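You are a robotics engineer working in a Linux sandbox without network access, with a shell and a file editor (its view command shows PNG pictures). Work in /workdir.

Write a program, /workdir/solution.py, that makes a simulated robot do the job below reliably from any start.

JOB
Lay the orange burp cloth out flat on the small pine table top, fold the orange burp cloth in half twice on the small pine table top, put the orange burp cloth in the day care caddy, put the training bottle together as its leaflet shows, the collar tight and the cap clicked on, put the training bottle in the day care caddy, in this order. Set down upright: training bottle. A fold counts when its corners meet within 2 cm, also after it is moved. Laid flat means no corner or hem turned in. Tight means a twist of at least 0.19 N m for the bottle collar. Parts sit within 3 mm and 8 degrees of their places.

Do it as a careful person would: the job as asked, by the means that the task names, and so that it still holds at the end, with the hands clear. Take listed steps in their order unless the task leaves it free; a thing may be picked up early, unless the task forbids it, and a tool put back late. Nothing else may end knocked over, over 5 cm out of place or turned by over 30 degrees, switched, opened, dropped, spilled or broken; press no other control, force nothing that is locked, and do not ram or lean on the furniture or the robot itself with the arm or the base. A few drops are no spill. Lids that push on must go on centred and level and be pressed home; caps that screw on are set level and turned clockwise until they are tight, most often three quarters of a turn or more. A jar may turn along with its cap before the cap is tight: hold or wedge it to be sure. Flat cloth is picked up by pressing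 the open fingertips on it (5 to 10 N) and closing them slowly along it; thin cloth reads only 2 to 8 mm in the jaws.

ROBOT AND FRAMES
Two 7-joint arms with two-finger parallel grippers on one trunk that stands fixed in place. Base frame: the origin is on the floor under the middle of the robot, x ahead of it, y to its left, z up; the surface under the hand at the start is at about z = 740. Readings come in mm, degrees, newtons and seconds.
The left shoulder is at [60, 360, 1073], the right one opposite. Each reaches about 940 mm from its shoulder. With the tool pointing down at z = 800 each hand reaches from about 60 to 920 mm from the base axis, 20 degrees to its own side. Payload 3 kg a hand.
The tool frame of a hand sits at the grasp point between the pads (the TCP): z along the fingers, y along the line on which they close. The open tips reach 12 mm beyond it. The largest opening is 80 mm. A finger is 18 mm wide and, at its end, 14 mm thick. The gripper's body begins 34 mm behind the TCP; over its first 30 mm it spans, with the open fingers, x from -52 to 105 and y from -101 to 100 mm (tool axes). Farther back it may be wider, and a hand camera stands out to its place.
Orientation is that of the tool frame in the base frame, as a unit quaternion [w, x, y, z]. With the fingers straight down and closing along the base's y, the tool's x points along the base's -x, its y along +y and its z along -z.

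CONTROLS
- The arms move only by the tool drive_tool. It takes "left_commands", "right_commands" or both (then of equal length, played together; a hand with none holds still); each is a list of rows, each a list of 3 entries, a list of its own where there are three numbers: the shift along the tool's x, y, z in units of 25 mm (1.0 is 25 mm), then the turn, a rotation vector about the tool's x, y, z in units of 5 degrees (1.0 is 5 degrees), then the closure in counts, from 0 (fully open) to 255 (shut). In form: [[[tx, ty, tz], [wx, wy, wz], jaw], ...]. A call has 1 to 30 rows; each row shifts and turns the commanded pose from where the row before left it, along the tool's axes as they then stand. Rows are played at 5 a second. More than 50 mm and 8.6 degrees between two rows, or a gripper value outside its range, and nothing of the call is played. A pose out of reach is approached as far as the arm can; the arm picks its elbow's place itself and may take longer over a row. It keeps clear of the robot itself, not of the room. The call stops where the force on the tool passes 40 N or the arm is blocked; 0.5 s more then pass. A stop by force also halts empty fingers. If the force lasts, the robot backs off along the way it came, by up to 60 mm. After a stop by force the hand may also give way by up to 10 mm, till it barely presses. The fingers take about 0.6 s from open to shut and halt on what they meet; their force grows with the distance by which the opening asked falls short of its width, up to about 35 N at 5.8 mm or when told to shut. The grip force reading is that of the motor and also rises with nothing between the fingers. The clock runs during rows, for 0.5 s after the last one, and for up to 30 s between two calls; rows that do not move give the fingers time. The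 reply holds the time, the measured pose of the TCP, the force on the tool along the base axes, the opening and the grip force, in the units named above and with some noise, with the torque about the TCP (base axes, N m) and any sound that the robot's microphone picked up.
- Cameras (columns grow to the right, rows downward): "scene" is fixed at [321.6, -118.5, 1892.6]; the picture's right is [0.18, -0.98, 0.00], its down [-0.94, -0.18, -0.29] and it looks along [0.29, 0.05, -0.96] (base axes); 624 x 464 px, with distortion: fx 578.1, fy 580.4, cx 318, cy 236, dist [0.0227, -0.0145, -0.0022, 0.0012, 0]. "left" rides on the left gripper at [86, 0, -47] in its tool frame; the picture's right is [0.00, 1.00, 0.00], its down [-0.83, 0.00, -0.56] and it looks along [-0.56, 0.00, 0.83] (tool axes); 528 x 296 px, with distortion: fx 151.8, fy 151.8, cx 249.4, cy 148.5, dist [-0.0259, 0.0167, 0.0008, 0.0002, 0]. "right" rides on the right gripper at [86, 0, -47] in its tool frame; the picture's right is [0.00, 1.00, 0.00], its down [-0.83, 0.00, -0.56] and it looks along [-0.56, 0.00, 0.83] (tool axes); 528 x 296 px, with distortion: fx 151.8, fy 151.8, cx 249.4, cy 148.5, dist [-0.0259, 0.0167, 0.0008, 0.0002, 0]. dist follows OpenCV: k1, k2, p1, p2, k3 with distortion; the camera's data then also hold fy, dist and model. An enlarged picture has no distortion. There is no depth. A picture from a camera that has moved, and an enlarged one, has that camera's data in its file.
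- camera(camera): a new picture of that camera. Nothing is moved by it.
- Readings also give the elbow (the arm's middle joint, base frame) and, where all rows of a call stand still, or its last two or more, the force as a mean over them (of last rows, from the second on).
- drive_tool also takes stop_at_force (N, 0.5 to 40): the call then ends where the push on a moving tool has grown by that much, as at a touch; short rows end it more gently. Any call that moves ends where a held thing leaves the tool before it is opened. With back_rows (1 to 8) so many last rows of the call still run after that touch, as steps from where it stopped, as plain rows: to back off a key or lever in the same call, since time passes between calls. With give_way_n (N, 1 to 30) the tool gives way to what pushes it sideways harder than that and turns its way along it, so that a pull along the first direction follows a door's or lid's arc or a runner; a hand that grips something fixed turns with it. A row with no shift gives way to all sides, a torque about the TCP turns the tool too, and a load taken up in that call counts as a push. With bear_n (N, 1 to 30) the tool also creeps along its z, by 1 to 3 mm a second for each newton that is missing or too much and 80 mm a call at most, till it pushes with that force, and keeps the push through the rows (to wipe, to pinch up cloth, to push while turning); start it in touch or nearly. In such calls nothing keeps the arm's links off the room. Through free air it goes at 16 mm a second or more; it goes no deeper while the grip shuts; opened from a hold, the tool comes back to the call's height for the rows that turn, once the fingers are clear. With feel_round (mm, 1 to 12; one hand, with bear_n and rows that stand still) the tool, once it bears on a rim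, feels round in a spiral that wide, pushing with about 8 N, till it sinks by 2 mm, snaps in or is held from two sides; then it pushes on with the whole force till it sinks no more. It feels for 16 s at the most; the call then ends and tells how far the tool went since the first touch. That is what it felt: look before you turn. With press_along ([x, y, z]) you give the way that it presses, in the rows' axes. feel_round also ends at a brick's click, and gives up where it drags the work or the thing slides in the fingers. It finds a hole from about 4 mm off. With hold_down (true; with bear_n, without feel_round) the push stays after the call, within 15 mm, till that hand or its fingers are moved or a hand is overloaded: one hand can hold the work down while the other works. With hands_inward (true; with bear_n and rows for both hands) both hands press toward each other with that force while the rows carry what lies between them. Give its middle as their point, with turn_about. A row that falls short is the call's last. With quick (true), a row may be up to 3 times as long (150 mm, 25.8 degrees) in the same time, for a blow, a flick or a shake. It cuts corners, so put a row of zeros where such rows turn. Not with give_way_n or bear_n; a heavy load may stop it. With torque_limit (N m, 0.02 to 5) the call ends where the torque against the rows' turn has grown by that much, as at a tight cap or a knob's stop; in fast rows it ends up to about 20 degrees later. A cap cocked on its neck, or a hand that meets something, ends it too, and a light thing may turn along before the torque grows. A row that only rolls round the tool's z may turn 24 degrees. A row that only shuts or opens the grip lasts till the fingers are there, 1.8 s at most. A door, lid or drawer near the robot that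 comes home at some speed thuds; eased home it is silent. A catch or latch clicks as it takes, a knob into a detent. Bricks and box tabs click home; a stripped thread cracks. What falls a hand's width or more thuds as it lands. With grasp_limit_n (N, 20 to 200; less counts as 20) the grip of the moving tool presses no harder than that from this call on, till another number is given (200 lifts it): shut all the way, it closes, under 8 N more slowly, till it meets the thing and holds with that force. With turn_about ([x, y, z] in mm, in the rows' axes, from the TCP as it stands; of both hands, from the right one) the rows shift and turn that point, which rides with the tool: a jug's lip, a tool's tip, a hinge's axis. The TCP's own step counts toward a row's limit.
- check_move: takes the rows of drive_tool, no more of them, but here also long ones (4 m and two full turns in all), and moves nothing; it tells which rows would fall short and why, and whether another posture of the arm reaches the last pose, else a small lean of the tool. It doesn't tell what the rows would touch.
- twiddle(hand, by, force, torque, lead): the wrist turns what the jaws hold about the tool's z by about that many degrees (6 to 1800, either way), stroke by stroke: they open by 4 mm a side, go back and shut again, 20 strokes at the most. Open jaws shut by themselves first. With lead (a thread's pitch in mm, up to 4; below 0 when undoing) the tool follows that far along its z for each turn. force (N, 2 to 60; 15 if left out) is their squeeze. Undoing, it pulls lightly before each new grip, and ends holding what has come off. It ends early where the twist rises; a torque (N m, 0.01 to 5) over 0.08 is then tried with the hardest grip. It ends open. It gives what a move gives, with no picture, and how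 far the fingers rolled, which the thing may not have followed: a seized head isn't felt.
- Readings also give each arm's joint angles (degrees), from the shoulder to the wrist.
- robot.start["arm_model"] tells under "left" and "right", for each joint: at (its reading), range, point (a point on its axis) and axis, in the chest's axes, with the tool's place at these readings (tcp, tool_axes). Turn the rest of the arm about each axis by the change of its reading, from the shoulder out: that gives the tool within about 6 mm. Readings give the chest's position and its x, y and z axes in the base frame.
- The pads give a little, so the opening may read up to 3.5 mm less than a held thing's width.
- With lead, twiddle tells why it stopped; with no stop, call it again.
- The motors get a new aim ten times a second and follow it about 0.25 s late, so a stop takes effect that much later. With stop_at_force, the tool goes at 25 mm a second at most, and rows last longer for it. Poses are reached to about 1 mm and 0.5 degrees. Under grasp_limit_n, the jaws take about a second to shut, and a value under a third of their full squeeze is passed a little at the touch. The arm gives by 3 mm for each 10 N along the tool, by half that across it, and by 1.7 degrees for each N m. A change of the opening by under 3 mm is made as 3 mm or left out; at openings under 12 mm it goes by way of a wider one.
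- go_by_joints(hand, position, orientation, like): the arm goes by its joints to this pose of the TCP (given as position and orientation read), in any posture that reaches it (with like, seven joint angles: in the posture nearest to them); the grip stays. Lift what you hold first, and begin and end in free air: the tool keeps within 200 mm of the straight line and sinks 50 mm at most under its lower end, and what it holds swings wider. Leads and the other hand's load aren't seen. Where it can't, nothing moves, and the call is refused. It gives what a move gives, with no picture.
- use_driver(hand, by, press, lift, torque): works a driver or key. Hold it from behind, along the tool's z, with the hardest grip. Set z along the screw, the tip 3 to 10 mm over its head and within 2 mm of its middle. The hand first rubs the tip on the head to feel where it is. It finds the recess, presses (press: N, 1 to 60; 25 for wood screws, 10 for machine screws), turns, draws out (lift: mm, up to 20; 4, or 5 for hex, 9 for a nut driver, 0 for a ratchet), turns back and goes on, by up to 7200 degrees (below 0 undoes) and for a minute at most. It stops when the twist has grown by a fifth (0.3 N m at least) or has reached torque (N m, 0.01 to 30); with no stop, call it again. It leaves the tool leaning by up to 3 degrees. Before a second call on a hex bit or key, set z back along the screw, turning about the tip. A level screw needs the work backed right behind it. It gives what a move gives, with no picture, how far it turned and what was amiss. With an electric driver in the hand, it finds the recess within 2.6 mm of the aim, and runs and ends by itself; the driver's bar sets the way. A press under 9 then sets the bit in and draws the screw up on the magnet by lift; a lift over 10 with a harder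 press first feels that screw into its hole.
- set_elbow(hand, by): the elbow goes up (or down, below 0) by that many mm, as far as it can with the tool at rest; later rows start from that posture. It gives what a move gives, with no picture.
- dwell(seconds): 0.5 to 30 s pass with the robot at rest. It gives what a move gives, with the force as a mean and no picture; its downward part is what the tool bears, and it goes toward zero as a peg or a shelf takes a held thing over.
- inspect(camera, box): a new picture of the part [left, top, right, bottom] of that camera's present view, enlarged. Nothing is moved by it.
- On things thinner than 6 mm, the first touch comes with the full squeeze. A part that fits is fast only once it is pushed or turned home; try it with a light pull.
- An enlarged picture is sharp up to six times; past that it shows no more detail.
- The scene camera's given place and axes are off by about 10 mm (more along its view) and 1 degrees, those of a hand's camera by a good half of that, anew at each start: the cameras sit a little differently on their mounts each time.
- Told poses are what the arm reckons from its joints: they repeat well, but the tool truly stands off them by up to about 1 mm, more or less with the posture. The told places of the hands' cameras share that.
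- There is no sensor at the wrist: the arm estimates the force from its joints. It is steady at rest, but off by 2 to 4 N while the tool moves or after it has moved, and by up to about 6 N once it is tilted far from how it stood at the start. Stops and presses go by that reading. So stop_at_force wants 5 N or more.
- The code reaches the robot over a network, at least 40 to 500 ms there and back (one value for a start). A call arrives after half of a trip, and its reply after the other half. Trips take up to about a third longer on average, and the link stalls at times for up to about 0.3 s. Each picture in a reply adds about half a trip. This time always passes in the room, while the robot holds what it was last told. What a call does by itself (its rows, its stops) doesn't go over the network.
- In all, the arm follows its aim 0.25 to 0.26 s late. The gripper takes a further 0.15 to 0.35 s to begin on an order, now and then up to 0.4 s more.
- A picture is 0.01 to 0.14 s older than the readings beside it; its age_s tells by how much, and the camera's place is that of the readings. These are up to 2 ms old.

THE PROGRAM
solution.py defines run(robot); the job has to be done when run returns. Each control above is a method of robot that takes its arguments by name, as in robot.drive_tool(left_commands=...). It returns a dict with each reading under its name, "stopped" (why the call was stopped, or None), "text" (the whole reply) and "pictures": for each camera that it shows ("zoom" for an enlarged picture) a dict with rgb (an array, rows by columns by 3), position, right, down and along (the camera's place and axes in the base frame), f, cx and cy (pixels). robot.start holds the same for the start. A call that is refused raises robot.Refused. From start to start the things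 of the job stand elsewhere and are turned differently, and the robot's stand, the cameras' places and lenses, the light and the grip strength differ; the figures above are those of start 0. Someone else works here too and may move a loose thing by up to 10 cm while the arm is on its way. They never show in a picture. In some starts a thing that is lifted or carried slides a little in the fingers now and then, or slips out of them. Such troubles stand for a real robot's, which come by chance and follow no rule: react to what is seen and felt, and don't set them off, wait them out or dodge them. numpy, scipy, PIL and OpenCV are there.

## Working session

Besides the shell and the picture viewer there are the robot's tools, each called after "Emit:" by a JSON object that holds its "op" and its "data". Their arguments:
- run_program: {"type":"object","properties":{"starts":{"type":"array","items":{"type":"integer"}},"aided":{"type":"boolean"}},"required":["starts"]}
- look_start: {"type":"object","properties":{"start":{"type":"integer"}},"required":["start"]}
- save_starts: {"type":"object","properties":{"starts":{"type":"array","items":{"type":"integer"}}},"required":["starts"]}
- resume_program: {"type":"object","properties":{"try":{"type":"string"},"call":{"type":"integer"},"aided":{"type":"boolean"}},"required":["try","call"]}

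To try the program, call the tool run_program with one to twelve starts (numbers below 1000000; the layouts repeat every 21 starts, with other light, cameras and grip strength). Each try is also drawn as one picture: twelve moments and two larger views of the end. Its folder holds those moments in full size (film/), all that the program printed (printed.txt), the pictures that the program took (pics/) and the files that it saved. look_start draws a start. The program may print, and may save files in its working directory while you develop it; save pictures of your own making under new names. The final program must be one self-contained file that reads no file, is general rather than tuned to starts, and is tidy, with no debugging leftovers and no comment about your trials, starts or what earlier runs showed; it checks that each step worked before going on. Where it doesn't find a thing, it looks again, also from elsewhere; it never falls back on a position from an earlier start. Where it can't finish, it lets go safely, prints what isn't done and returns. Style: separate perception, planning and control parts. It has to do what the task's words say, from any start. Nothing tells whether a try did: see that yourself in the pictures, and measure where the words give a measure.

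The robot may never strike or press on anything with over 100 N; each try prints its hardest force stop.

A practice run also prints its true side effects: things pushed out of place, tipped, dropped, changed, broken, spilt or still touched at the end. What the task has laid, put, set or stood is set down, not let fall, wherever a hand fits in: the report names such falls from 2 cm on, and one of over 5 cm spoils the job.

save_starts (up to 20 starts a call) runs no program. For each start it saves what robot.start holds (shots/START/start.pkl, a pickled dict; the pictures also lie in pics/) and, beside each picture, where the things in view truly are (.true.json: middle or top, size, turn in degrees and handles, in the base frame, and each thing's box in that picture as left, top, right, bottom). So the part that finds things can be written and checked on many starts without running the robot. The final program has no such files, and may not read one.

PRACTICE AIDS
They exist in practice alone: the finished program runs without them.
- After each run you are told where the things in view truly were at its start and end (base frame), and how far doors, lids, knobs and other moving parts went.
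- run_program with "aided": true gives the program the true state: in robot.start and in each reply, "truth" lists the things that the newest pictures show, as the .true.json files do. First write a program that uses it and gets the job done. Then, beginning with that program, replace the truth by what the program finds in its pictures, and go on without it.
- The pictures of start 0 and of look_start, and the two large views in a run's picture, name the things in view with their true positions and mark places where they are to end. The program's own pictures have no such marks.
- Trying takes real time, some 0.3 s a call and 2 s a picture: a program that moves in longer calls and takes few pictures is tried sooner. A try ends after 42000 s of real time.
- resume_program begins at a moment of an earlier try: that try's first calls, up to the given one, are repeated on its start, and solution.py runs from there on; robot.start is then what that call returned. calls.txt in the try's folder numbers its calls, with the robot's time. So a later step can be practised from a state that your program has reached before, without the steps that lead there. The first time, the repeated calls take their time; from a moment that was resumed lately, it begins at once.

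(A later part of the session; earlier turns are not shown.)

```bash
cd /workdir; python dev/pic_at.py 168_start304 a.png 2 1.0 529 2>&1 | tail -2; awk '$1>=496 && $1<=560' runs/168_start304/calls.log | cut -c1-190; tail -20 runs/168_start304/steps.log | cut -c1-200; sed -n 113,130p src/50_planning.py; grep -n "def obstacles" -A32 src/40_things.py
```

```text
[529]
496 827.6 drive_tool {'stop_at_force': 9.0} l[7] [800.4, 188.5, 767.6] F[-0.3, 0.0, 2.2] Tz0.13 w66.0 g0.0 E[380, 337, 1134] ["left joints allow a turn about the tool's z of: [150.0, -200.0]
497 832.3 drive_tool {'grasp_limit_n': 20} l[3] [800.4, 188.4, 767.7] F[-0.3, 0.1, 2.1] Tz0.14 w0.0 g23.3 E[380, 337, 1134] ["left joints allow a turn about the tool's z of: [150.0, -200.0]"
498 833.9 drive_tool  l[1] [800.6, 188.9, 767.6] F[-0.4, 0.6, 2.0] Tz0.01 w65.8 g0.1 E[380, 337, 1134] ["left joints allow a turn about the tool's z of: [150.0, -200.0]"]
499 835.0 drive_tool  l[2] [800.8, 189.0, 777.9] F[0.3, 1.2, 1.8] Tz0.12 w65.8 g0.1 E[379, 338, 1141] ["left joints allow a turn about the tool's z of: [150.0, -200.0]"]
500 836.3 drive_tool  l[3] [799.8, 189.2, 867.0] F[0.0, -1.1, -0.2] Tz0.23 w65.8 g0.0 E[364, 342, 1192] ["left joints allow a turn about the tool's z of: [150.0, -200.0]"]
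501 837.3 drive_tool  l[1] [801.3, 188.7, 867.8] F[0.8, -1.1, 1.4] Tz0.18 w65.8 g0.2 E[365, 341, 1189] ["left joints allow a turn about the tool's z of: [150.0, -200.0]"]
502 None inspect {'camera': 'left', 'box': [134, 67, 354, 191]} 
503 839.1 drive_tool  l[3] [801.4, 189.5, 950.3] F[0.0, -1.1, 1.0] Tz0.11 w65.8 g0.0 E[352, 343, 1217] ["left joints allow a turn about the tool's z of: [150.0, -200.0]"]
504 842.4 drive_tool  l[12] [399.5, 378.6, 948.1] F[1.0, -1.0, 0.5] Tz0.06 w65.8 g0.1 E[2, 288, 1387] ["left joints allow a turn about the tool's z of: [160.0, -260.0]"]
505 844.0 drive_tool  l[4] [400.2, 380.0, 1090.5] F[-0.3, -1.0, 1.5] Tz0.1 w65.8 g0.0 E[-60, 263, 1361] ["left joints allow a turn about the tool's z of: [170.0, -270.0]"]
506 845.8 go_by_joints {'hand': 'left'} l[0] [400.1, 380.3, 1090.7] F[0.2, 0.5, 0.7] Tz0.17 w65.8 g0.1 E[-72, 375, 1371] 
507 847.2 drive_tool  l[1] [400.1, 380.2, 1068.3] F[-0.4, 0.4, 1.4] Tz0.18 w79.8 g0.1 E[-68, 375, 1373] ["left joints allow a turn about the tool's z of: [170.0, -270.0]"]
508 850.1 drive_tool  l[11] [742.0, 133.8, 1068.2] F[-1.7, 0.2, 1.2] Tz0.07 w79.8 g0.0 E[306, 267, 1266] ["left joints allow a turn about the tool's z of: [150.0, -190.0]"]
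509 851.1 drive_tool  l[1] [742.9, 135.8, 1067.8] F[-0.6, -0.4, 1.0] Tz0.06 w79.8 g0.1 E[306, 268, 1268] ["left joints allow a turn about the tool's z of: [150.0, -190.0]"]
510 None inspect {'camera': 'left', 'box': [104, 0, 461, 200]} 
511 852.4 drive_tool  l[1] [742.3, 136.5, 1043.5] F[-2.3, 0.6, 2.3] Tz0.11 w79.8 g0.1 E[305, 270, 1268] ["left joints allow a turn about the tool's z of: [150.0, -190.0]"]
512 853.3 drive_tool  l[1] [762.6, 120.3, 1043.5] F[-1.1, -0.2, 2.5] Tz0.19 w79.8 g0.0 E[323, 264, 1242] ["left joints allow a turn about the tool's z of: [150.0, -190.0]"]
513 854.4 drive_tool  l[2] [761.4, 120.3, 1001.8] F[-0.9, -0.8, 0.2] Tz0.15 w79.8 g0.0 E[326, 265, 1237] ["left joints allow a turn about the tool's z of: [150.0, -190.0]"]
514 None inspect {'camera': 'left', 'box': [254, 70, 391, 147]} 
515 855.7 drive_tool  l[1] [762.0, 120.5, 1016.3] F[-0.7, 1.2, 1.4] Tz0.14 w79.8 g0.1 E[325, 264, 1238] ["left joints allow a turn about the tool's z of: [150.0, -190.0]"]
516 857.7 drive_tool  l[5] [590.4, 120.4, 1016.9] F[-0.9, 0.6, 1.2] Tz0.31 w79.8 g0.1 E[198, 300, 1362] ["left joints allow a turn about the tool's z of: [160.0, -170.0]"]
517 858.6 drive_tool  l[1] [592.1, 98.1, 1018.0] F[-1.5, 0.1, 0.3] Tz0.08 w79.8 g0.1 E[211, 286, 1352] ["left joints allow a turn about the tool's z of: [160.0, -170.0]"]
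518 860.1 drive_tool  l[4] [747.8, 96.1, 1015.9] F[-1.6, 0.8, 1.0] Tz0.18 w79.8 g0.1 E[323, 247, 1229] ["left joints allow a turn about the tool's z of: [150.0, -190.0]"]
519 861.1 drive_tool  l[1] [749.1, 96.5, 996.4] F[-1.6, 0.9, 1.3] Tz0.07 w79.8 g0.0 E[323, 248, 1229] ["left joints allow a turn about the tool's z of: [160.0, -190.0]"]
520 None inspect {'camera': 'left', 'box': [257, 69, 396, 146]} 
521 863.1 drive_tool  l[4] [591.7, 96.6, 997.0] F[-1.4, -0.9, 1.3] Tz0.24 w79.8 g0.0 E[217, 284, 1349] ["left joints allow a turn about the tool's z of: [170.0, -170.0]"]
522 864.4 drive_tool  l[3] [591.3, 193.9, 996.3] F[-1.0, 1.0, 1.5] Tz0.09 w79.8 g0.0 E[187, 317, 1370] ["left joints allow a turn about the tool's z of: [150.0, -180.0]"]
523 866.2 drive_tool  l[5] [789.2, 195.1, 996.2] F[-1.7, 0.1, 1.6] Tz0.12 w79.8 g0.0 E[335, 285, 1230] ["left joints allow a turn about the tool's z of: [150.0, -200.0]"]
524 867.1 drive_tool  l[1] [788.4, 194.9, 998.4] F[-2.3, -1.0, 1.0] Tz0.09 w79.8 g0.1 E[335, 285, 1233] ["left joints allow a turn about the tool's z of: [150.0, -200.0]"]
525 None inspect {'camera': 'left', 'box': [242, 120, 361, 187]} 
526 869.0 drive_tool  l[1] [788.8, 194.9, 1030.0] F[-1.6, 0.7, 0.5] Tz0.01 w68.5 g0.1 E[332, 285, 1235] ["left joints allow a turn about the tool's z of: [140.0, -200.0]"]
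527 874.2 drive_tool  l[22] [896.9, 158.4, 1030.0] F[1.4, -2.1, 0.9] Tz0.06 w65.5 g0.0 E[353, 374, 1214] ["left joints allow a turn about the tool's z of: [30.0, -340.0]"]
528 875.7 drive_tool  l[4] [896.1, 157.1, 874.0] F[1.4, -0.5, 1.9] Tz0.15 w65.5 g0.1 E[380, 367, 1138] ["left joints allow a turn about the tool's z of: [30.0, -350.0]"]
529 None inspect {'camera': 'left', 'box': [104, 125, 384, 282]} 
530 877.6 drive_tool  l[4] [896.0, 156.6, 1009.9] F[1.9, -0.4, -1.4] Tz0.04 w65.5 g0.2 E[358, 376, 1206] ["left joints allow a turn about the tool's z of: [30.0, -350.0]"]
531 882.4 drive_tool  l[20] [400.3, 380.7, 1009.8] F[-1.2, 0.2, 0.7] Tz0.05 w65.5 g0.1 E[-26, 230, 1359] ["left joints allow a turn about the tool's z of: [160.0, -260.0]"]
532 883.7 drive_tool  l[3] [400.0, 380.2, 1090.4] F[-1.1, -0.9, 1.3] Tz0.12 w65.5 g0.1 E[-50, 219, 1346] ["left joints allow a turn about the tool's z of: [170.0, -270.0]"]
533 885.8 go_by_joints {'hand': 'left'} l[0] [399.5, 380.6, 1090.5] F[0.5, -0.3, 1.4] Tz0.19 w65.5 g0.0 E[-76, 375, 1369] 
534 887.3 drive_tool  l[1] [399.9, 380.6, 1072.9] F[0.8, -0.6, 0.6] Tz0.14 w79.6 g0.0 E[-69, 375, 1371] ["left joints allow a turn about the tool's z of: [170.0, -270.0]"]
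535 891.0 drive_tool  l[11] [740.2, 124.4, 1073.2] F[-1.7, 0.5, 1.4] Tz0.18 w79.6 g0.1 E[303, 269, 1271] ["left joints allow a turn about the tool's z of: [150.0, -190.0]"]
536 892.6 drive_tool  l[1] [741.0, 122.0, 1072.0] F[-1.9, -0.1, 1.8] Tz0.13 w79.6 g0.1 E[303, 269, 1271] ["left joints allow a turn about the tool's z of: [150.0, -190.0]"]
537 None inspect {'camera': 'left', 'box': [175, 0, 528, 197]} 
538 894.1 drive_tool  l[1] [741.5, 122.4, 1043.1] F[-0.8, 0.3, 2.0] Tz0.19 w79.6 g0.1 E[304, 270, 1270] ["left joints allow a turn about the tool's z of: [150.0, -190.0]"]
539 895.0 drive_tool  l[1] [759.5, 121.7, 1044.5] F[-0.3, 0.4, 0.9] Tz0.18 w79.6 g0.0 E[320, 264, 1246] ["left joints allow a turn about the tool's z of: [150.0, -190.0]"]
540 896.1 drive_tool  l[2] [760.1, 122.3, 1003.4] F[-0.4, 0.2, 1.6] Tz0.2 w79.6 g0.0 E[323, 266, 1243] ["left joints allow a turn about the tool's z of: [150.0, -190.0]"]
541 None inspect {'camera': 'left', 'box': [258, 70, 395, 146]} 
542 897.4 drive_tool  l[1] [760.0, 122.2, 1016.2] F[-0.4, 0.4, 1.0] Tz0.31 w79.6 g0.0 E[322, 266, 1244] ["left joints allow a turn about the tool's z of: [150.0, -190.0]"]
543 898.5 drive_tool  l[1] [746.9, 98.2, 1018.5] F[-0.9, 0.5, 0.6] Tz0.18 w79.6 g0.1 E[317, 248, 1239] ["left joints allow a turn about the tool's z of: [150.0, -190.0]"]
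544 899.4 drive_tool  l[1] [746.7, 100.5, 998.4] F[-1.5, -0.2, 2.1] Tz0.1 w79.6 g0.0 E[320, 248, 1236] ["left joints allow a turn about the tool's z of: [150.0, -190.0]"]
545 None inspect {'camera': 'left', 'box': [264, 69, 401, 146]} 
546 902.1 drive_tool  l[4] [592.2, 99.4, 996.7] F[-0.3, -0.3, 1.2] Tz0.14 w79.6 g0.0 E[215, 283, 1350] ["left joints allow a turn about the tool's z of: [160.0, -170.0]"]
547 903.4 drive_tool  l[3] [591.8, 195.6, 998.5] F[-0.2, -1.4, 0.6] Tz-0.02 w79.6 g0.0 E[186, 315, 1370] ["left joints allow a turn about the tool's z of: [150.0, -180.0]"]
548 906.0 drive_tool  l[5] [785.9, 196.1, 1000.4] F[-1.1, 0.9, 1.8] Tz0.16 w79.6 g0.1 E[330, 284, 1239] ["left joints allow a turn about the tool's z of: [150.0, -200.0]"]
549 906.9 drive_tool  l[1] [786.4, 194.9, 998.5] F[-1.8, 0.3, 2.3] Tz-0.07 w79.6 g0.0 E[330, 283, 1237] ["left joints allow a turn about the tool's z of: [150.0, -200.0]"]
550 None inspect {'camera': 'left', 'box': [246, 119, 366, 186]} 
551 908.8 drive_tool  l[1] [787.0, 195.3, 1030.2] F[0.3, -0.6, 1.4] Tz0.11 w67.4 g0.1 E[330, 283, 1237] ["left joints allow a turn about the tool's z of: [140.0, -200.0]"]
552 914.1 drive_tool  l[22] [897.3, 158.2, 1029.3] F[0.8, -1.1, 0.9] Tz0.02 w67.4 g0.1 E[352, 371, 1216] ["left joints allow a turn about the tool's z of: [30.0, -340.0]"]
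553 915.7 drive_tool  l[4] [896.5, 157.0, 873.6] F[1.5, -0.6, -0.3] Tz0.05 w67.4 g0.1 E[379, 366, 1139] ["left joints allow a turn about the tool's z of: [30.0, -360.0]"]
554 None inspect {'camera': 'left', 'box': [104, 125, 385, 283]} 
555 917.6 drive_tool  l[4] [896.2, 157.2, 1010.1] F[2.0, -2.2, -0.7] Tz0.17 w67.4 g0.2 E[355, 370, 1210] ["left joints allow a turn about the tool's z of: [30.0, -350.0]"]
556 922.4 drive_tool  l[20] [399.6, 380.0, 1009.0] F[0.3, -0.3, 0.7] Tz0.22 w67.4 g0.1 E[-30, 240, 1362] ["left joints allow a turn about the tool's z of: [160.0, -260.0]"]
557 923.7 drive_tool  l[3] [400.0, 380.2, 1090.3] F[-0.7, -0.9, 1.5] Tz-0.02 w67.4 g0.1 E[-52, 230, 1351] ["left joints allow a turn about the tool's z of: [170.0, -270.0]"]
558 925.7 go_by_joints {'hand': 'left'} l[0] [399.8, 380.4, 1090.6] F[-0.5, -0.8, 1.6] Tz0.18 w67.4 g0.2 E[-73, 375, 1370] 
559 927.2 drive_tool  l[1] [400.0, 380.3, 1073.7] F[-0.2, 0.3, 0.9] Tz0.25 w79.6 g0.1 E[-69, 374, 1373] ["left joints allow a turn about the tool's z of: [170.0, -270.0]"]
560 930.9 drive_tool  l[11] [741.2, 123.9, 1073.0] F[-0.9, -0.1, 2.1] Tz0.1 w79.6 g0.1 E[302, 268, 1270] ["left joints allow a turn about the tool's z of: [150.0, -190.0]"]
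529 find_upright ((cap 740.00)) [876.7 137.6] [917.7 178.6] -> ([907.9 141.6] 0.05) (err [ 12.9 -17.4] tz 740.00 tilt 0)
537 find_patch -> ([905.9 159.6] 0.91)
550 find_upright (. . .) ((cap 740.00)) [845.9  99.6] [966.9 220.6] -> ([896.9 157.6] 0.72) (err [ 1.9 -1.4] tz 740.00 tilt 0)
550 find_again cap -> None
554 find_upright ((cap 740.00)) [876.9 137.6] [917.9 178.6] -> ([907.4 140.6] 0.05) (err [ 12.4 -18.4] tz 740.00 tilt 0)
562 find_patch -> ([905.9 159.6] 0.91)
575 find_upright (. . .) ((cap 740.00)) [845.9  99.6] [966.9 220.6] -> ([896.9 157.4] 0.73) (err [ 1.9 -1.6] tz 740.00 tilt 0)
575 find_again cap -> None
575 is_beside_bottle cap -> False
575 ! make_room cap the cap cannot be reached
575 ! hover_over left cap (0 7 -7 14 -14 20 -20 27 34 41) the cap cannot be reached
575 ! take left cap the cap cannot be reached
575 ! shift cap the cap cannot be reached
575 ! hover_over left cap (0) the cap cannot be reached
575 ! take left cap (0) the cap cannot be reached
575 ! put_on_seat cap the cap cannot be reached
575 ! fit cap the cap cannot be reached
575 ! assemble the cap cannot be reached
575 > let_go
581 let_go -> None

def is_over_table(hand_pose, boxes):
    up = tool_axes(hand_pose)[2]
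    return hand_pose[2] + (boxes * up).min(1).sum(1).min() > TABLE_Z + 2


def first_clear(hand, ways, points, boxes):
    """The first of the ways, each a list of poses, that is within reach and clear of the obstacle points, or None."""
    for way in ways:
        if in_reach(hand, *way, nearest=190.0) and clearance(points, track_along(way), boxes) > 4:
            return way
    return None


@dataclass
class Scene:
    """Where things are: places holds the parts that stand on the table, fitted those that are on the bottle."""
    table: Box
```

View /workdir/view/a.png

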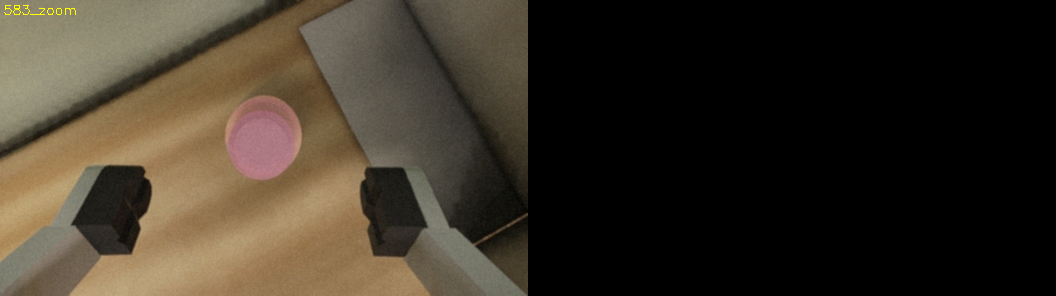

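```bash
cd /workdir; sed -n 127,200p src/50_planning.py; awk '$1>=488 && $1<=496' runs/168_start304/calls.log | cut -c1-150;  awk '$1>=488 && $1<=529' runs/168_start304/steps.log | cut -c1-200
```

```text
@dataclass
class Scene:
    """Where things are: places holds the parts that stand on the table, fitted those that are on the bottle."""
    table: Box
    caddy: Box
    leaflet: Box
    places: dict
    fitted: tuple = ()
    handles: float = 0.0
    cloth_on_table: bool = True

    @property
    def stack_top(self):
        return max([TABLE_Z + BOTTLE.height] + [SEAT_Z[part] + part.height for part in self.fitted if part is not RING])

    def marks(self, part):
        """The parts, with their base heights, by which a thing that stands on the table is best seen."""
        on_it = self.fitted if part in (BOTTLE, WHOLE) else ()
        return [(mark, SEAT_Z[mark]) for mark in (BAND, RING) if mark in on_it] or [(part, TABLE_Z)]

    def ring_z(self, part):
        """The height of the handle ring if it is, or is on, that part."""
        return dict(self.marks(part)).get(RING)

    @property
    def front(self):
        return self.table.low[0]

    @property
    def parts_area(self):
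        """The corners of the part of the table on which the bottle's parts are looked for."""
        return self.table.low + [0, 250], self.table.high + [-60, 10]

    def could_stand(self, part, xy):
        """Rules out places where something white would be taken for the bottle, or the collar for the cap."""
        free = (self.leaflet.distance(xy) > 10) & (self.table.distance(xy) < 5)
        if part is CAP and COLLAR in self.places:
            free &= np.linalg.norm(xy - self.places[COLLAR], axis=-1) > 40
        return free

    def obstacles(self, without=()):
        """Points on everything that a hand could run into."""
        line = np.linspace(-1, 1, 23)
        rim = np.concatenate([self.caddy.point(a, b) for a, b in ((line, 1), (line, -1), (1, line), (-1, line))])
        layers = [(rim, CADDY_RIM_Z), (rim, TABLE_Z + 30)]
        layers += [(self.leaflet.point(depth, line), TABLE_Z + LEAFLET_HEIGHT * (1 - abs(depth)))
                   for depth in np.linspace(-1, 0.4, 15)]
        next_door = np.c_[self.table.centre[0] + line * TABLE_SIZE[0] / 2, np.full(len(line), self.table.high[1])]
        layers += [(next_door + [0, aside], TABLE_Z + 36) for aside in (35, 70, 105)]
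        layers += [(next_door[14:] + [0, 125], TABLE_Z + height) for height in range(60, 280, 40)]
        circle = heading(np.arange(0.0, 360.0, 20.0)).T
        for part, place in self.places.items():
            if part in without:
                continue
            layers += [(place + radius * circle, TABLE_Z + height) for radius, height in part.profile]
            if part in (BOTTLE, WHOLE):
                layers += [(place + 30 * circle, z) for z in np.linspace(TABLE_Z + 20, self.stack_top, 6)]
            if self.ring_z(part):
                layers += [(place + np.outer([-radius, radius], heading(self.handles)), self.ring_z(part) + height)
                           for radius, height in HANDLES.profile]
        return np.concatenate([np.c_[xy, np.full(len(xy), z)] for xy, z in layers])


def drawn_in(hand, hand_pose):
    """The pose, shifted level toward the shoulder as far as it lies beyond the arm's reach."""
    inward = unit(SHOULDER[hand][:2] - hand_pose[:2])
    for _ in range(3):
        hand_pose = shifted(hand_pose, *(max(0.0, stretch(hand, hand_pose) - FARTHEST) * inward))
    return hand_pose


def plan_route(scene, hand, start, goal, boxes, without=()):
    """Waypoints up or down, across and on to goal: as low as is clear, if need be by the lane before the leaflet."""
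    points, clear_x = scene.obstacles(without), scene.leaflet.low[0] - 130
488 817.4 drive_tool  l[10] [470.2, 0.5, 946.7] F[-0.9, -1.3, 1.2] Tz0.14 w54.1 g0.1 E[190, 309, 1368] ["left joints allow a turn about the tool's z o
489 818.3 drive_tool  l[1] [470.9, 1.0, 946.9] F[-1.3, -0.8, -0.1] Tz0.11 w54.1 g0.0 E[190, 309, 1368] ["left joints allow a turn about the tool's z o
490 None inspect {'camera': 'left', 'box': [36, 72, 429, 293]} 
491 820.6 drive_tool  l[6] [592.3, 188.9, 947.8] F[-0.4, -0.8, 1.6] Tz0.17 w66.0 g0.0 E[207, 356, 1364] ["left joints allow a turn about the tool's z 
492 822.7 drive_tool  l[6] [802.2, 189.7, 946.0] F[-0.9, -0.6, 1.1] Tz0.12 w66.0 g0.0 E[353, 343, 1216] ["left joints allow a turn about the tool's z 
493 823.8 drive_tool  l[2] [802.8, 188.9, 868.5] F[-2.5, 1.2, 1.0] Tz0.19 w66.0 g0.1 E[365, 343, 1189] ["left joints allow a turn about the tool's z o
494 None inspect {'camera': 'left', 'box': [132, 66, 353, 190]} 
495 825.5 drive_tool  l[3] [800.3, 189.2, 799.8] F[-0.8, -0.4, 1.5] Tz0.12 w66.0 g0.1 E[374, 340, 1154] ["left joints allow a turn about the tool's z 
496 827.6 drive_tool {'stop_at_force': 9.0} l[7] [800.4, 188.5, 767.6] F[-0.3, 0.0, 2.2] Tz0.13 w66.0 g0.0 E[380, 337, 1134] ["left joints allow a tur
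490 find_upright ((name band 744.00) (handle ring 818.00)) [450.4 -19.4] [491.4  21.6] -> ([469.9   0.6] 0.33) (err [-0.1 -0.4] tz 745.00 tilt 0)
490 find_handles [469.9   0.6] 818.00 -> 56.00 (56.00 (826.00 850.00))
490 look_from_above -86.21 ->
490 find_upright ((collar 825.50)) [457.9 -11.4] [482.9  13.6] -> ([469.1   0.4] 0.62) (err [ 0.1 -0.6] tz 826.00 tilt 0)
490 sits_right collar -> True
490 fit collar -> None
490 KEEP collar 490
494 find_upright ((cap 740.00)) [782.2 169.1] [823.2 210.1] -> ([801.2 189.1] 0.64) (err [ 1.2 -0.9] tz 740.00 tilt 0)
494 hover_over left cap (0) -> [801.2 189.1 768.  -88.    0.   -0. ]
502 find_upright ((cap 740.00)) [781.2 169.1] [822.2 210.1] -> ([776.2 176.1] 0.00) (err [-118.8   17.1] tz 740.00 tilt 0)
510 find_patch -> ([897.9 159.6] 0.78)
525 find_upright (. . .) ((cap 740.00)) [837.9  99.6] [958.9 220.6] -> ([896.7 157.6] 0.71) (err [ 1.7 -1.4] tz 740.00 tilt 0)
525 find_again cap -> None
529 find_upright ((cap 740.00)) [876.7 137.6] [917.7 178.6] -> ([907.9 141.6] 0.05) (err [ 12.9 -17.4] tz 740.00 tilt 0)
```

```bash
cd /workdir; cat src/30_vision.py; grep -n "BEYOND_FINGERS\|WHOLE_PICTURE" src/*.py
```

```text
# ======================================================================================
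# Perception: cameras and colours
# ======================================================================================

@dataclass(frozen=True)
class Colour:
    """A sector in the plane of log(red/green) and log(blue/green), with the pine top at its origin."""
    hue: float
    spread: float
    weakest: float
    strongest: float = 9.0


def ramp(value, threshold, width):
    return np.clip(0.5 + (value - threshold) / width, 0, 1)


class Grid:
    """A level lattice of points over a rectangle; the first index runs along x, the second along y."""

    def __init__(self, low, high, pitch):
        self.low, self.pitch = np.array(low, float), pitch
        steps = [np.arange(a, b, pitch) for a, b in zip(low, high)]
        self.xy = np.stack(np.meshgrid(*steps, indexing="ij"), -1)

    @classmethod
    def around(cls, centre, half, pitch):
        return cls(np.asarray(centre)[:2] - half, np.asarray(centre)[:2] + half + pitch / 2, pitch)

    def locate(self, pixels):
        """Positions of OpenCV's (column, row) points in an image over this grid."""
        return self.low + self.pitch * np.asarray(pixels, float).reshape(-1, 2)[:, ::-1]

    def best(self, scores):
        """The position and the value of the highest score."""
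        index = np.unravel_index(np.nan_to_num(scores, nan=-1e9).argmax(), scores.shape)
        return self.xy[index], scores[index]


class View:
    """A hand camera's picture. mount is the camera's error of place and turn, wood the pine top's tint."""

    def __init__(self, picture, mount=np.zeros(6), wood=np.zeros(2)):
        told = np.array([picture["right"], picture["down"], picture["along"]], float)
        self.axes = Rotation.from_rotvec(mount[3:], degrees=True).as_matrix() @ told
        self.centre = picture["pose"][:3] - (TCP_IN_CAMERA + mount[:3]) @ self.axes
        self.focal = np.array([picture["f"], picture.get("fy", picture["f"])], float)
        self.principal = np.array([picture["cx"], picture["cy"]], float)
        self.distortion = np.array(picture.get("dist", np.zeros(5)), float)
        self.rgb, self.wood = np.asarray(picture["rgb"], np.float32), wood

    @cached_property
    def log_colour(self):
        return np.log(cv2.GaussianBlur(self.rgb, (0, 0), 0.7) + 6.0)

    @cached_property
    def tint(self):
        return (self.log_colour[..., [0, 2]] - self.log_colour[..., [1]] - self.wood).astype(np.float32)

    def likeness(self, colour):
        """For each pixel, from 0 to 1, how well it has that colour."""
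        strength = np.linalg.norm(self.tint, axis=2)
        off_hue = np.abs(wrap(np.degrees(np.arctan2(self.tint[..., 1], self.tint[..., 0])) - colour.hue))
        return (ramp(strength, colour.weakest, colour.weakest) * ramp(-strength, -colour.strongest, 0.15)
                * ramp(-off_hue, -colour.spread, 15.0))

    @cached_property
    def wooden(self):
        """For each pixel, from 0 to 1, how well it looks like the pine top."""
        tinted = ramp(-np.linalg.norm(self.tint, axis=2), -0.16, 0.1)
        light = self.log_colour[..., 1]
        usual = np.percentile(light[tinted >= min(0.5, tinted.max())], 70)
        return tinted * ramp(light, usual - 0.4, 0.5)

    @cached_property
    def redness(self):
        """For each pixel, how much redder it is than pine and than anything grey."""
        return self.tint[..., 0] + 0.38 * self.tint[..., 1]

    @cached_property
    def cloth(self):
        """For each pixel, from 0 to 1, how well it looks like the cloth, which pales where it is bright."""
        red = np.exp(self.log_colour[..., 0])
        reddish = ramp(self.redness, np.interp(red, (76, 196), (0.11, 0.052)), 0.06) * ramp(-self.redness, -0.5, 0.1)
        glaring = ramp(red, 215, 20) * self.likeness(Colour(-55, 35, 0.2))
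        return np.maximum(reddish * ramp(-self.tint[..., 1], -0.28, 0.1), glaring)

    def project(self, xy, z):
        """Pixels of the points xy (..., 2) at height z; far off the picture for points that are out of view."""
        local = (xy - self.centre[:2]) @ self.axes[:, :2].T + np.multiply.outer(z - self.centre[2], self.axes[:, 2])
        depth = np.maximum(local[..., 2], 1e-3)
        x, y = np.clip(local[..., 0] / depth, -3, 3), np.clip(local[..., 1] / depth, -3, 3)
        k1, k2, p1, p2, k3 = self.distortion
        r2 = x * x + y * y
        gain = 1 + r2 * (k1 + r2 * (k2 + r2 * k3))
        bent = np.stack([x * gain + 2 * p1 * x * y + p2 * (r2 + 2 * x * x),
                         y * gain + p1 * (r2 + 2 * y * y) + 2 * p2 * x * y], -1)
        return bent * self.focal + self.principal

    def sample(self, image, xy, z=TABLE_Z, lowest=BEYOND_FINGERS):
        """The values of image at the points xy (..., 2) at height z; NaN where the camera cannot see them."""
        pixels = self.project(xy, z).astype(np.float32)
        rows = max(1, int(self.principal[1] + lowest * self.focal[1]))
        values = cv2.remap(np.ascontiguousarray(image[:rows], np.float32), pixels.reshape(-1, pixels.shape[-2], 2),
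                           None, cv2.INTER_LINEAR, borderValue=(np.nan,) * 4)
        return values.reshape(pixels.shape[:-1] + image.shape[2:])


def find_wood_tint(pictures):
    """The commonest warm tint straight under the camera, which is that of the pine top."""
    views = [View(picture) for picture in pictures]
    tints = np.concatenate([v.sample(v.tint, Grid.around(v.centre + [120, 0, 0], 250, 4.0).xy).reshape(-1, 2)
                            for v in views])
    tints = tints[np.isfinite(tints[:, 0])]
    warm = tints[(tints[:, 1] < -0.18) & (tints[:, 0] < 0.36)]
    if len(warm) < 500:
        raise Trouble("a hand camera does not see the pine table")
    tint = np.median(warm, axis=0)
    for _ in range(5):
        tint = np.mean(tints[np.linalg.norm(tints - tint, axis=1) < 0.1], axis=0)
    return tint


def blur_within(values, valid, sigma):
    weight = cv2.GaussianBlur(valid.astype(np.float32), (0, 0), sigma)
    return cv2.GaussianBlur(np.where(valid, values, 0).astype(np.float32), (0, 0), sigma) / (weight + 1e-6)


def find_mount_shift(pictures):
    """How far the black finger pads stand off their usual place before the camera, in pictures of the open hand."""
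    top, left = int(pictures[0]["cy"]) + 15, int(pictures[0]["cx"]) - 135
    bright = np.max([np.mean(p["rgb"], axis=2) for p in pictures], axis=0)[top:top + 115, left:left + 270]
    dark = ndimage.binary_opening(bright < 0.47 * np.median(bright), iterations=2)
    blobs = sorted(cv2.findContours(dark.astype(np.uint8), cv2.RETR_EXTERNAL, cv2.CHAIN_APPROX_NONE)[0],
                   key=cv2.contourArea)[-2:]
    if len(blobs) < 2 or cv2.contourArea(blobs[0]) < 350:
        raise Trouble("a hand camera does not see its finger pads")
    moments = [cv2.moments(cv2.convexHull(blob)) for blob in blobs]
    pixels = np.array([[m["m10"] / m["m00"] + left, m["m01"] / m["m00"] + top] for m in moments])
    view = View(pictures[0])
    slopes = cv2.undistortPoints((pixels - view.principal)[:, None] / view.focal, np.eye(3), view.distortion)[:, 0]
    depth = PAD_SPACING / np.linalg.norm(slopes[0] - slopes[1])
    return depth * np.append(slopes.mean(0), 1.0) - PADS_IN_CAMERA


def plane_motion(picture, xy):
    """How the table points xy seem to move for each degree that the camera is turned on its mount, (..., 2, 3)."""
    view = View(picture)
    rays = np.dstack([xy - view.centre[:2], np.full(xy.shape[:2], TABLE_Z - view.centre[2])]) @ view.axes.T
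    columns = []
    for change in np.eye(6)[3:] * 0.1:
        moved = View(picture, change)
        aims = rays @ moved.axes
        seen_at = moved.centre[:2] + aims[..., :2] * (TABLE_Z - moved.centre[2]) / aims[..., 2:]
        columns.append((seen_at - xy) / 0.1)
    return np.stack(columns, -1)


def find_mount_error(pictures, wood):
    """How the camera really sits on its hand; its turn is the one at which the table looks alike from all poses."""
    views = [View(picture, wood=wood) for picture in pictures]
    grid = Grid.around(views[0].centre + [100, 0, 0], 360, 3.0)
    motions = [plane_motion(picture, grid.xy) for picture in pictures]
    prior = np.eye(3) / 0.6 ** 2
    mount = np.append(find_mount_shift(pictures), np.zeros(3))
    for sigma in (4, 4, 4, 2, 2, 2, 1, 1, 1, 1):
        details, slopes, usable = [], [], []
        for picture, view in zip(pictures, views):
            planes = View(picture, mount).sample(np.dstack([view.tint, view.log_colour[..., 1]]), grid.xy)
            wooden = np.linalg.norm(planes[..., :2], axis=2) < 0.17
            if sigma > 2:
                valid, values = np.isfinite(planes[..., 0]), wooden * 0.3
                near_wood = cv2.GaussianBlur(wooden.astype(np.float32), (0, 0), 3 * sigma) > 0.6
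            else:
                valid, values = ndimage.binary_erosion(wooden, iterations=2), planes[..., 2]
                near_wood = valid
            details.append(blur_within(values, valid, sigma) - blur_within(values, valid, 3 * sigma))
            slopes.append(np.stack(np.gradient(details[-1], grid.pitch), -1))
            usable.append(ndimage.binary_erosion(valid, iterations=2 * sigma) & near_wood)
        normal, pull = np.zeros((3, 3)), np.zeros(3)
        for a, b in combinations(range(len(pictures)), 2):
            both = usable[a] & usable[b]
            if both.sum() < 100:
                continue
            miss = (details[a] - details[b])[both]
            change = np.einsum("ni,nij->nj", (slopes[a] + slopes[b])[both] / 2, motions[a][both] - motions[b][both])
            weight = 1 / (miss ** 2 + 4 * np.median(miss ** 2) + 1e-9) / (4 * sigma ** 2)
            normal += change.T @ (change * weight[:, None])
            pull += change.T @ (miss * weight)
        mount[3:] += np.linalg.solve(normal + prior, pull - prior @ mount[3:])
    return mount


class Eyes:
    """Takes calibrated pictures with the hand cameras."""

    SIZE = np.array([528, 296])

    def __init__(self, robot, arms):
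        self.robot, self.arms = robot, arms
        self.calibration = {}

    def picture(self, hand, box=None):
        reply = self.robot.camera(camera=hand) if box is None else self.robot.inspect(camera=hand, box=box)
        return {**reply["pictures"][hand if box is None else "zoom"], "pose": self.arms.pose(hand)}

    def calibrate(self, hand, pictures):
        """Learns a camera from pictures of the table; returns them as views."""
        wood = find_wood_tint(pictures)
        self.calibration[hand] = (find_mount_error(pictures, wood), wood, pictures[0])
        return [View(picture, *self.calibration[hand][:2]) for picture in pictures]

    def look(self, hand, xy=None, half=None, heights=(TABLE_Z,)):
        """The whole view, or the part of it that holds a rectangle about xy at these heights."""
        mount, wood, sample = self.calibration[hand]
        if xy is None:
            return View(self.picture(hand), mount, wood)
        here = self.arms.pose(hand)
        right, down, along = CAMERA_AXES @ tool_axes(here).T
        whole = View({**sample, "pose": here, "right": right, "down": down, "along": along}, mount)
        corners = np.asarray(xy) + half * np.array([[1, 1], [1, -1], [-1, 1], [-1, -1]])
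        pixels = np.clip(np.concatenate([whole.project(corners, z) for z in heights]), 0, self.SIZE)
        size = self.SIZE * np.clip(np.max(np.ptp(pixels, axis=0) / self.SIZE), 1 / 6, 1)
        low = np.clip((pixels.min(0) + pixels.max(0) - size) / 2, 0, self.SIZE - size)
        return View(self.picture(hand, [int(v) for v in (*low, *(low + size))]), mount, wood)
src/10_base.py:27:BEYOND_FINGERS, WHOLE_PICTURE = 0.26, 2.0
src/30_vision.py:102:    def sample(self, image, xy, z=TABLE_Z, lowest=BEYOND_FINGERS):
src/40_things.py:84:def edge_contrast(view, image, points, normals, z, margin, lowest=BEYOND_FINGERS):
src/40_things.py:164:def outline_match(view, image, part, places, base_z, margin, lowest=BEYOND_FINGERS):
src/40_things.py:176:def find_upright(views, marks, low, high, lowest=BEYOND_FINGERS, allowed=None):
src/40_things.py:324:    seen = np.nan_to_num(view.sample(view.cloth, lane(start, direction, steps, width), TABLE_Z + 2, WHOLE_PICTURE))
src/40_things.py:335:        if np.nan_to_num(view.sample(view.likeness(CADDY), lanes, TABLE_Z + 2, WHOLE_PICTURE)).mean() < 0.03:
src/40_things.py:337:    seen = view.sample(view.redness.clip(-0.03, 0.17), lanes, TABLE_Z + 2, WHOLE_PICTURE)
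src/80_bottle.py:66:        seen, score = find_upright([view], [(part, here[2] - grip.height)], here[:2] - 24, here[:2] + 25, WHOLE_PICTURE)
```

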